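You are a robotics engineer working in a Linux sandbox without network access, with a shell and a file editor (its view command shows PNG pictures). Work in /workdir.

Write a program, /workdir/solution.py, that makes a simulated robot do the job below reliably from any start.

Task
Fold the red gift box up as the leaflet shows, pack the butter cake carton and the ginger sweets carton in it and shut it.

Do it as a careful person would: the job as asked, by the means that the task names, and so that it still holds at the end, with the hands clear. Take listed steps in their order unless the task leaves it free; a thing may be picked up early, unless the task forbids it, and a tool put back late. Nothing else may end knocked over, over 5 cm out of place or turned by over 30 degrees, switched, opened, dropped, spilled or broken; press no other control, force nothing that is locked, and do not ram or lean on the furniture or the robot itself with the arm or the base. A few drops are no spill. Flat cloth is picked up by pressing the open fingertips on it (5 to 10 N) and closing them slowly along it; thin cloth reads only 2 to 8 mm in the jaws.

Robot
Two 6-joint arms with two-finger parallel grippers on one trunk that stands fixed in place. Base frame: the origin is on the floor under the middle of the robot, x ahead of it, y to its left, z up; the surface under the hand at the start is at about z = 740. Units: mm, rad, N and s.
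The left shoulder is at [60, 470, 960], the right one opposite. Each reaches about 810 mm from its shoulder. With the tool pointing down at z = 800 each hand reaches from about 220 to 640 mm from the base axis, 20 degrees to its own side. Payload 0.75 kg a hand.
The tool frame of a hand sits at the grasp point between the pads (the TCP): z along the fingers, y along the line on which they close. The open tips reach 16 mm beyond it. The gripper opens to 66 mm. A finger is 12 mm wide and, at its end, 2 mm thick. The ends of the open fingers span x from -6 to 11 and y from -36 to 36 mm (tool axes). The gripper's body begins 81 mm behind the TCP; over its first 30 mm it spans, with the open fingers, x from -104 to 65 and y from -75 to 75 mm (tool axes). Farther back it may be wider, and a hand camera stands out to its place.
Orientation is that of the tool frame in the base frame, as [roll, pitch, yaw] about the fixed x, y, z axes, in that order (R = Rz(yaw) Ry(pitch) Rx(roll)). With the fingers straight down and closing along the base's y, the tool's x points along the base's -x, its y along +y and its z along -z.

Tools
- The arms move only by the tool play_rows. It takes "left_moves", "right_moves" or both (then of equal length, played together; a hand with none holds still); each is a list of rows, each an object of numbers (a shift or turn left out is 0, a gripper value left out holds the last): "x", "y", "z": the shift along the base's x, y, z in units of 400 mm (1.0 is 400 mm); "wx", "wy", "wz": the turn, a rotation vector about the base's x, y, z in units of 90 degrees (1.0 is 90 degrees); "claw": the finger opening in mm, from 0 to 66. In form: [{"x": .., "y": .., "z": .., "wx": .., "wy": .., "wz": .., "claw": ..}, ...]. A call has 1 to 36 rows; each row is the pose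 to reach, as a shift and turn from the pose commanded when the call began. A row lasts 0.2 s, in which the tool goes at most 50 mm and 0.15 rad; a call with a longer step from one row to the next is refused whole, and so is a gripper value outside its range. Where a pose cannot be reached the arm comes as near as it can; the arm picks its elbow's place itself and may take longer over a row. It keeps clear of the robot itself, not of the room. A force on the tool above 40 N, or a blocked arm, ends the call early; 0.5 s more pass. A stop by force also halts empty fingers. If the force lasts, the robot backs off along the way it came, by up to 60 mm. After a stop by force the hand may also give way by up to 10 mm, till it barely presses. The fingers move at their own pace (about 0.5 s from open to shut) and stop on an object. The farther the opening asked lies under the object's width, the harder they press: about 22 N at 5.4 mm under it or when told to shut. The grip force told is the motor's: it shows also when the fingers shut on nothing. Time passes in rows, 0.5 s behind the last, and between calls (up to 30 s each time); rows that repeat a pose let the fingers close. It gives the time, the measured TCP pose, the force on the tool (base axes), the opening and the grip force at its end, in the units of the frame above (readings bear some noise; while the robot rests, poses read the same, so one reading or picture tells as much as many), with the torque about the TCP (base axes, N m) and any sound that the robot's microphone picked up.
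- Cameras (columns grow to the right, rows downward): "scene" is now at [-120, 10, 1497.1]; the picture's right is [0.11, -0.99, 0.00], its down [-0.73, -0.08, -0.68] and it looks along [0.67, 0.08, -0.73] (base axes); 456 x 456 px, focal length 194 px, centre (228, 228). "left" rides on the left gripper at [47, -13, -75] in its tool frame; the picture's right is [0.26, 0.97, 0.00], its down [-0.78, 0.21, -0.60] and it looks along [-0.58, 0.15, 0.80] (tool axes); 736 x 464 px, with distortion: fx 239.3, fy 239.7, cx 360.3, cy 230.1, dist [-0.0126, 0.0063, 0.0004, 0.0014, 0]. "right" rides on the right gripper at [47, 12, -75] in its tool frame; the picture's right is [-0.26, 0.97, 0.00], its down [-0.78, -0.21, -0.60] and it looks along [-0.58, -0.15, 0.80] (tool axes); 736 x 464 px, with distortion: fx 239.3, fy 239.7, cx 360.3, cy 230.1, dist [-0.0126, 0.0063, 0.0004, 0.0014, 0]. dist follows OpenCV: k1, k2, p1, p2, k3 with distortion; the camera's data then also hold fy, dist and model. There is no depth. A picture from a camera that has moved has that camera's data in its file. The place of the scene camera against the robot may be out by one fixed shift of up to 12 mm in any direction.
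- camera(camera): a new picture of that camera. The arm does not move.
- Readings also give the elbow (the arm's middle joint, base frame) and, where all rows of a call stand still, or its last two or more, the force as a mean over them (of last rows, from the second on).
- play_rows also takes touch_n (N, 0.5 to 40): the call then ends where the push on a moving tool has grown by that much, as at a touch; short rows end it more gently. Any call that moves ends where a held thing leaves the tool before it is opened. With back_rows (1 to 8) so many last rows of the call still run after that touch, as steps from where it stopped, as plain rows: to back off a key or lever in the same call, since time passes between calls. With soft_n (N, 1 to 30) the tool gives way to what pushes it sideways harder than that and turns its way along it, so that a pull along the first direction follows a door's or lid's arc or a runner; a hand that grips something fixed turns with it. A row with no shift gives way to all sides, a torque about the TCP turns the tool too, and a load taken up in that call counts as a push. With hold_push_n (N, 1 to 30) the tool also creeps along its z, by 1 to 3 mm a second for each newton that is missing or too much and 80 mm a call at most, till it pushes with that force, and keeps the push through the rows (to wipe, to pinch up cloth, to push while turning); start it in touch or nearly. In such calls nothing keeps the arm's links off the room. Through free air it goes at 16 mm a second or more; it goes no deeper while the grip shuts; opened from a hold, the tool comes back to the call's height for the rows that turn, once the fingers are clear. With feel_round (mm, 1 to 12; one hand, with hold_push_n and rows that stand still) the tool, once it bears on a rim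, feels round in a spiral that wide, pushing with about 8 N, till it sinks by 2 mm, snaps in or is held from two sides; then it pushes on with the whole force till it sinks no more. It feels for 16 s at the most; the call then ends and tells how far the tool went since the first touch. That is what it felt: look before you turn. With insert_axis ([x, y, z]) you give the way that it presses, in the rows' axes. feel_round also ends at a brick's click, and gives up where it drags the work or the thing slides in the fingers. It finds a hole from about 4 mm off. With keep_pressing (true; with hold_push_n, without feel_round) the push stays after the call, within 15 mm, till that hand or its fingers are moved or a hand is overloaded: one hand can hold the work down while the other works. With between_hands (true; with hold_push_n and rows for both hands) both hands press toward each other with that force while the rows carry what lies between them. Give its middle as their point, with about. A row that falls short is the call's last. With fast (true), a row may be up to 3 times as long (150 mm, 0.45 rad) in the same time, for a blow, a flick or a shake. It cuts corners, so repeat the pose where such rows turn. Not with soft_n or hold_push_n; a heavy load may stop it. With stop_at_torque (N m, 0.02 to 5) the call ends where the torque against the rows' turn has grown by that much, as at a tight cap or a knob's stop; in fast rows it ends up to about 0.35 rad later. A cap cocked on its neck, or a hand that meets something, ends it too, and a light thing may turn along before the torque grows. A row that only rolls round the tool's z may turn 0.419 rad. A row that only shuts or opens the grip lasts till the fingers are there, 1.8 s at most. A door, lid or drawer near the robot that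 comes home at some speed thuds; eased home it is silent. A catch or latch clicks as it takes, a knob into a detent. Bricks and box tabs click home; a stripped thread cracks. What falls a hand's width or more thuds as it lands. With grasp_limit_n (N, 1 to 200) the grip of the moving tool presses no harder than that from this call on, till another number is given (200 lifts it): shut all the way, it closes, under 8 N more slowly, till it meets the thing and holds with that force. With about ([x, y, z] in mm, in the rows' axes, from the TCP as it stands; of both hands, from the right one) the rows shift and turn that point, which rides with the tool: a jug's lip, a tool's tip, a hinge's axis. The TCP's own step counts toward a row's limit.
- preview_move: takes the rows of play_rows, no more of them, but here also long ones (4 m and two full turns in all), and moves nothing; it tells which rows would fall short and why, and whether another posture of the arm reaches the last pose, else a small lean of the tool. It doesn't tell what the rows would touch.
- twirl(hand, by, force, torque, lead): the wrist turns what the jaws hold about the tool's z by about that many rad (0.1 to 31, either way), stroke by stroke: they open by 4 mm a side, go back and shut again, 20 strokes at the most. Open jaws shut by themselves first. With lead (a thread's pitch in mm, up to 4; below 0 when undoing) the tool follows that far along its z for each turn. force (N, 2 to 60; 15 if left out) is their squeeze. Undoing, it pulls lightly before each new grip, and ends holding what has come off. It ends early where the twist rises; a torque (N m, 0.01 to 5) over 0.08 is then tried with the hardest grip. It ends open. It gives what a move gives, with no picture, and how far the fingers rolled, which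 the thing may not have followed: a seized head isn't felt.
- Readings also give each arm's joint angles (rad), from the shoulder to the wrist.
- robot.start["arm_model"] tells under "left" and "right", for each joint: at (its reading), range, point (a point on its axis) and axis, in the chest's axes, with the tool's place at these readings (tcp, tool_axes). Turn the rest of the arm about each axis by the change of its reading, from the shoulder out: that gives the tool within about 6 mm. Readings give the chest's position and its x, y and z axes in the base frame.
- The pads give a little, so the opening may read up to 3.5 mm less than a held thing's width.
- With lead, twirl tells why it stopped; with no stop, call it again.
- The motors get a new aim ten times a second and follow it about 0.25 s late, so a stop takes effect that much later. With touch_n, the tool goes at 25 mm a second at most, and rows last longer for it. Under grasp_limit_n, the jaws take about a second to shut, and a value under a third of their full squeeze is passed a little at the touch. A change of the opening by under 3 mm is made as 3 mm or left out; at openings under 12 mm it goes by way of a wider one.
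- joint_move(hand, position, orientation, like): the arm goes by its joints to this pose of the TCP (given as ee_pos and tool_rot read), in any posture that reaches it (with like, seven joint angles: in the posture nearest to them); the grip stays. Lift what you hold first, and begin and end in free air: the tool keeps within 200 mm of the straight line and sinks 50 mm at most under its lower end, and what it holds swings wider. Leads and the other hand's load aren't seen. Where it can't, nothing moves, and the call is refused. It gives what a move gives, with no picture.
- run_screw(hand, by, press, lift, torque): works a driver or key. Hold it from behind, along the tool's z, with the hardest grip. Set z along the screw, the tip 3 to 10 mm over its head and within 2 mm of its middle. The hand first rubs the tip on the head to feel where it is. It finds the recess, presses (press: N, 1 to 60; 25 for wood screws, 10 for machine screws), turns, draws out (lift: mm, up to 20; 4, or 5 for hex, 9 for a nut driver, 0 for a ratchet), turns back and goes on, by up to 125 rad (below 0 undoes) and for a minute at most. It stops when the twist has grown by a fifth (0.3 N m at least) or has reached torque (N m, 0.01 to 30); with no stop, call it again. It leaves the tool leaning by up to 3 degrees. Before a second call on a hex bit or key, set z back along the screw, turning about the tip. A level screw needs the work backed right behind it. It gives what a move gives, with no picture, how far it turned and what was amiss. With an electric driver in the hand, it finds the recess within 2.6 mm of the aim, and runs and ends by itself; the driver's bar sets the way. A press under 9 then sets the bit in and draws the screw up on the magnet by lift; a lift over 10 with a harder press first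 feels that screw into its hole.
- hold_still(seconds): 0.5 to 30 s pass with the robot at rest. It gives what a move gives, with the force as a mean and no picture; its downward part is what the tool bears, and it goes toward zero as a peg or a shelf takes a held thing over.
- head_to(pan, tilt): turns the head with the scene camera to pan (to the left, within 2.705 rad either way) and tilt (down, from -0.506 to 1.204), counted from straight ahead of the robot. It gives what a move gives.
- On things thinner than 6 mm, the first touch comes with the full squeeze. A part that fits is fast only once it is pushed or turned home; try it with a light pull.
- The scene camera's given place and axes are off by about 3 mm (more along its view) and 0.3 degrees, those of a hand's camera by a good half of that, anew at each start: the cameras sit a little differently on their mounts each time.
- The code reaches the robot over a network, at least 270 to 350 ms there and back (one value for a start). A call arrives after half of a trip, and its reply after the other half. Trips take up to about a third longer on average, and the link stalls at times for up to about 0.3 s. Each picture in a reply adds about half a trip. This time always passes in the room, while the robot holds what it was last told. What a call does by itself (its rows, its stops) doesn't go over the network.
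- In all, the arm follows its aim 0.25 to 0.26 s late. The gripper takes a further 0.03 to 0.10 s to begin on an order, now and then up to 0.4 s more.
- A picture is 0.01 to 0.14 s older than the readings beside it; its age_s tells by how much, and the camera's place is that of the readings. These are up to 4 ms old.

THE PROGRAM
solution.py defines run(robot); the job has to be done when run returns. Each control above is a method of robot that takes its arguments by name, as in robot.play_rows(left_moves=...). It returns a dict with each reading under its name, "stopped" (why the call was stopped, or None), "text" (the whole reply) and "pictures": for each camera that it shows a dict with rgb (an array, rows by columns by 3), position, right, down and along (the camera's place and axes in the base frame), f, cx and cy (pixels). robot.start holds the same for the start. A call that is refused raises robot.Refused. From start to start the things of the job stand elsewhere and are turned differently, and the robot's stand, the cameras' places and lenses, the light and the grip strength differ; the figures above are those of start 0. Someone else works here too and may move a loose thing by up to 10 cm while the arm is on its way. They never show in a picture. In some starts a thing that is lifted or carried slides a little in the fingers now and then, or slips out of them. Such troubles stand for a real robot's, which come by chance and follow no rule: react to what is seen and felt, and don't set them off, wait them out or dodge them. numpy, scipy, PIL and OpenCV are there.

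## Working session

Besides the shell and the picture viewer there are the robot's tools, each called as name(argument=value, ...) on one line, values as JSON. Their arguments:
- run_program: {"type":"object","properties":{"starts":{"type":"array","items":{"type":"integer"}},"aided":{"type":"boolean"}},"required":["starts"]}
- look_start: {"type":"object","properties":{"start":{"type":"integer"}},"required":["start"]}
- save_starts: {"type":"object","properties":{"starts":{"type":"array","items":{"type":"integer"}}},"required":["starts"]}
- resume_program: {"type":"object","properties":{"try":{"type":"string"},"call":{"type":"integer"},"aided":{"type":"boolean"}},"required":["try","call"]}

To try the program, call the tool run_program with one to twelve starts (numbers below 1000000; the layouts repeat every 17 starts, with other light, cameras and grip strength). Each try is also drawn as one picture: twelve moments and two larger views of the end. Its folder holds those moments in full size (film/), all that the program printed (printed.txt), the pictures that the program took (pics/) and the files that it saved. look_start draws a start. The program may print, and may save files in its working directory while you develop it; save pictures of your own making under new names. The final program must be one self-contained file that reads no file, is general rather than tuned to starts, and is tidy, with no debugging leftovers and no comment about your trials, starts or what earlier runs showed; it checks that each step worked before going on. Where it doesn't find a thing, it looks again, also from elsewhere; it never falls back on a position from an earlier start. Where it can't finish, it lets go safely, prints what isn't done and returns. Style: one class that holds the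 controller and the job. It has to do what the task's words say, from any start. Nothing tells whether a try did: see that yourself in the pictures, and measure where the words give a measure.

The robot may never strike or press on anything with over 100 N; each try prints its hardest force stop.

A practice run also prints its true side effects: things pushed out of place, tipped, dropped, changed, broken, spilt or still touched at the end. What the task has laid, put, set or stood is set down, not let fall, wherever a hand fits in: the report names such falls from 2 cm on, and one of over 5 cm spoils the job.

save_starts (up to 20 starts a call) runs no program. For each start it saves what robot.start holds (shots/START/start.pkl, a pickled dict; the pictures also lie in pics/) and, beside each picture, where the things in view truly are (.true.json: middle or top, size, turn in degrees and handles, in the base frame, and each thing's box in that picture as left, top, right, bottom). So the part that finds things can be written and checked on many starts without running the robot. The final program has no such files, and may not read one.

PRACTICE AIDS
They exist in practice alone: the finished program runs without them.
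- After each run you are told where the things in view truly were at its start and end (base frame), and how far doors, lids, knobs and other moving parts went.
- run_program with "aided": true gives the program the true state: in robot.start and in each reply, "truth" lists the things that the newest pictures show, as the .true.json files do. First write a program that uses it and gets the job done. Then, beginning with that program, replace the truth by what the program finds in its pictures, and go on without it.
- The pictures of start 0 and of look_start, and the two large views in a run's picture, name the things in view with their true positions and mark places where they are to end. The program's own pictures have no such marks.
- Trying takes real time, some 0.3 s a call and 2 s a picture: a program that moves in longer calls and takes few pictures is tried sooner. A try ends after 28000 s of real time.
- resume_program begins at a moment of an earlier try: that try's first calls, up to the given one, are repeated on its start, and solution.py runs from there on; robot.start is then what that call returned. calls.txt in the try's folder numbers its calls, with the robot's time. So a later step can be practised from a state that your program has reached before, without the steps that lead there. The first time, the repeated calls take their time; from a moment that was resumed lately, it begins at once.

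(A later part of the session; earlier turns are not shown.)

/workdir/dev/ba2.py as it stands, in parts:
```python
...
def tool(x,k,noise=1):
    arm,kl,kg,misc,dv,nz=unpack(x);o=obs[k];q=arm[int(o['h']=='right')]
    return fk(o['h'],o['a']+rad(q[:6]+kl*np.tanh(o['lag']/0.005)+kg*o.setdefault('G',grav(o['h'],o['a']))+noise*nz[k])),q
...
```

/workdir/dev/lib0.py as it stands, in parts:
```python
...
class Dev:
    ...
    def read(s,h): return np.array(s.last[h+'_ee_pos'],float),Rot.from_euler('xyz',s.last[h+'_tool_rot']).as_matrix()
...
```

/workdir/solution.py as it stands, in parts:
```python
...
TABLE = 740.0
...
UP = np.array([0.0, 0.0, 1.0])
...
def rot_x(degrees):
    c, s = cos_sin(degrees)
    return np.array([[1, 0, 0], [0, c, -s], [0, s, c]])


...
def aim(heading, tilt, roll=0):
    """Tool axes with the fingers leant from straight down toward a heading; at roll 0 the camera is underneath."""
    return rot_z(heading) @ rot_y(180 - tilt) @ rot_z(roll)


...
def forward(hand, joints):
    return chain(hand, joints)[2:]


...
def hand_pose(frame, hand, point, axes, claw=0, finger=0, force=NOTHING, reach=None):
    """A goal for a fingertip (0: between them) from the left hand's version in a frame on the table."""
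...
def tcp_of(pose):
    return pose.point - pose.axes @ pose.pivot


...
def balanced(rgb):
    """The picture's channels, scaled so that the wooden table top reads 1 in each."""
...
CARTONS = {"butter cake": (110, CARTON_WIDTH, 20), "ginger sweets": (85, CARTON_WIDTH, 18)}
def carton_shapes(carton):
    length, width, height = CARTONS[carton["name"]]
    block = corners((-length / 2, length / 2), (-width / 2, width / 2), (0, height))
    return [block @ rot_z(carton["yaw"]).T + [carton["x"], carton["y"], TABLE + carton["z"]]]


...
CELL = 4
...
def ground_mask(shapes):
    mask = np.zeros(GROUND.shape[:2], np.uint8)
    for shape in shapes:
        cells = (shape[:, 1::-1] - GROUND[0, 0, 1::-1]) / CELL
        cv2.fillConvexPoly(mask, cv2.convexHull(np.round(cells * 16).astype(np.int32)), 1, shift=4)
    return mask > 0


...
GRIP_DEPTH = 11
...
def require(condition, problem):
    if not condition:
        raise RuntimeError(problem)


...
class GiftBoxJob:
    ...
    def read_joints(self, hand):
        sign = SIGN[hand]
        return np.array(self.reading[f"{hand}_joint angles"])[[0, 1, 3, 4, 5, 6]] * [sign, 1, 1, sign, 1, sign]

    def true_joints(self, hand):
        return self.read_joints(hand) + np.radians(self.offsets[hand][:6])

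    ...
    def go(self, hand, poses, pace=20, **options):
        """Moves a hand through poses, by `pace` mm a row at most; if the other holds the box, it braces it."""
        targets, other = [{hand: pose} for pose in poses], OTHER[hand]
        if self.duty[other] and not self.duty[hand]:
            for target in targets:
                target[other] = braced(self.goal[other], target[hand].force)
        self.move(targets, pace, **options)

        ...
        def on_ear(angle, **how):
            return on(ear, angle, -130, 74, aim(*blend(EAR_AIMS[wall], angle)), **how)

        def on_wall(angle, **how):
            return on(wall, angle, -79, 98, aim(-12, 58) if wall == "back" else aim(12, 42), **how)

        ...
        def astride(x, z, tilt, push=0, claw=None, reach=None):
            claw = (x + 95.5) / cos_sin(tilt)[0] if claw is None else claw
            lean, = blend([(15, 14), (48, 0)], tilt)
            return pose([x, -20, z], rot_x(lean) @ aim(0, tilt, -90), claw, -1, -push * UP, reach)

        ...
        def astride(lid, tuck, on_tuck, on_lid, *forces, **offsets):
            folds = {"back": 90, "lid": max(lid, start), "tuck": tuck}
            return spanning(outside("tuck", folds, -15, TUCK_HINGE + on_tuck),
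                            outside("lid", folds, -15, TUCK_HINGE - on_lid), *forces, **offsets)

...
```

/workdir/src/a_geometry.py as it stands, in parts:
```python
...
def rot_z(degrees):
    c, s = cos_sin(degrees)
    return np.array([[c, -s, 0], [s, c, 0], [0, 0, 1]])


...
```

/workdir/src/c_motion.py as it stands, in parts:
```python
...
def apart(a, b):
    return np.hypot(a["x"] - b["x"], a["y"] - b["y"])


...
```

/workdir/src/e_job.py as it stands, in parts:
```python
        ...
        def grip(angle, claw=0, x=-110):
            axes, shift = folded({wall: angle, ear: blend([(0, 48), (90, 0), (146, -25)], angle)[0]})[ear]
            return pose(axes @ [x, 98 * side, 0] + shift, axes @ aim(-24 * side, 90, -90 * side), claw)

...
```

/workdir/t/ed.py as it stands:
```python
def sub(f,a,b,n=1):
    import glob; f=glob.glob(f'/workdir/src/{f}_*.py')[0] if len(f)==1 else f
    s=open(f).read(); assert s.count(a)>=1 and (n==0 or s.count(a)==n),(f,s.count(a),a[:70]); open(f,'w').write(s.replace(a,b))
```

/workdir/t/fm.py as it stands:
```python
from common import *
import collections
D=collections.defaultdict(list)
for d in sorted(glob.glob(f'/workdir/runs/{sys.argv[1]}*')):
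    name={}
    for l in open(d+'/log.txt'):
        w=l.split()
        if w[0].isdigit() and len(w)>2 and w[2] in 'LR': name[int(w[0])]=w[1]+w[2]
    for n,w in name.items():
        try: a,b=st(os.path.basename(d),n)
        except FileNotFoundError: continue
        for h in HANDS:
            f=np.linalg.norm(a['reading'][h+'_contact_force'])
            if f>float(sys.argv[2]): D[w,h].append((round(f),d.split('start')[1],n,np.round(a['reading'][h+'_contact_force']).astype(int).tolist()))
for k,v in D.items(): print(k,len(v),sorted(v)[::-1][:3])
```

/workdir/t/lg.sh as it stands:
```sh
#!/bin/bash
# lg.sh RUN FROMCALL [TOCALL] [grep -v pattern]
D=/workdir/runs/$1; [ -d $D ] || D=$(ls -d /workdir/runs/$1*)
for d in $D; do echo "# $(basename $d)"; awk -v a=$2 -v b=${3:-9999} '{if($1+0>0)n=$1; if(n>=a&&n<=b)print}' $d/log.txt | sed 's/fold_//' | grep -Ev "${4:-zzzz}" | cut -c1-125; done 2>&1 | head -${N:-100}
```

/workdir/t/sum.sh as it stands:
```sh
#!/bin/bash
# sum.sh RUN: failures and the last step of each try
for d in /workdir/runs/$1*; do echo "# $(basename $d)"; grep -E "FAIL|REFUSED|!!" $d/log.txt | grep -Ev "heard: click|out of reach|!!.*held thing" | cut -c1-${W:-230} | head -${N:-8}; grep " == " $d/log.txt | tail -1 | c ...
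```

```bash
cd /workdir; t/sum.sh 083
```

```text
# 083_start400
542 == shut the lid 1030 lt=94 li=86 rt=93 ri=86 rw=94 x=371 y=8 yaw=-88
# 083_start401
551 == shut the lid 1084 lt=93 li=86 lw=93 rt=93 ri=86 x=366 y=-4 yaw=-85
# 083_start402
570 == shut the lid 1080 lt=93 li=86 lw=93 rt=93 ri=86 x=362 y=3 yaw=-88
# 083_start403
78 !! play_rows ['stopped in row 4 (left hand): the force on the tool passed its limit at 43 N (the readings are from after the stop); the commanded']
79 == FAIL RuntimeError('stopped in row 4 (left hand): the force on the tool passed its limit at 43 N (the readings are from after the stop); the commanded pose  @square_blank/hold/slide/move lay the flat box square 126 x=305 y=33
555 == shut the lid 1022 lt=93 li=86 rt=93 ri=86 x=376 yaw=-84
# 083_start404
536 == shut the lid 1015 lt=94 li=86 lw=93 rt=93 ri=86 x=365 y=3 yaw=-85
# 083_start405
457 == FAIL RuntimeError('stopped in row 12 (right hand): the held thing left the tool; the commanded pose is now the measured one') @pack/go/move/move pack the ginger sweets carton 887 lt=94 li=85 rt=93 ri=86 x=366 y=-5 yaw=-87 [
582 == shut the lid 1119 lt=94 li=86 lw=93 rt=93 ri=86 x=364 yaw=-87
# 083_start406
560 == shut the lid 1099 lt=94 li=86 rt=93 ri=86 x=370 yaw=-90
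# 083_start407
543 == shut the lid 1073 lt=94 li=86 rt=93 ri=86 x=364 yaw=-89
# 083_start408
544 == shut the lid 1023 lt=93 li=86 rt=93 ri=86 x=368 yaw=-90
# 083_start409
78 == FAIL RuntimeError('the ginger sweets carton has been moved') @make_room/pick/require get the ginger sweets carton out of the way 126 x=352 y=19 yaw=-60 [372,-312,749],123,0
580 == shut the lid 1128 lt=94 li=86 rt=93 ri=86 x=365 yaw=-87
# 083_start410
557 == shut the lid 1053 lt=94 li=86 lw=93 rt=93 ri=86 x=370 y=-3 yaw=-86
# 083_start411
552 == shut the lid 1071 lt=94 li=86 rt=93 ri=86 x=372 y=10 yaw=-86
```

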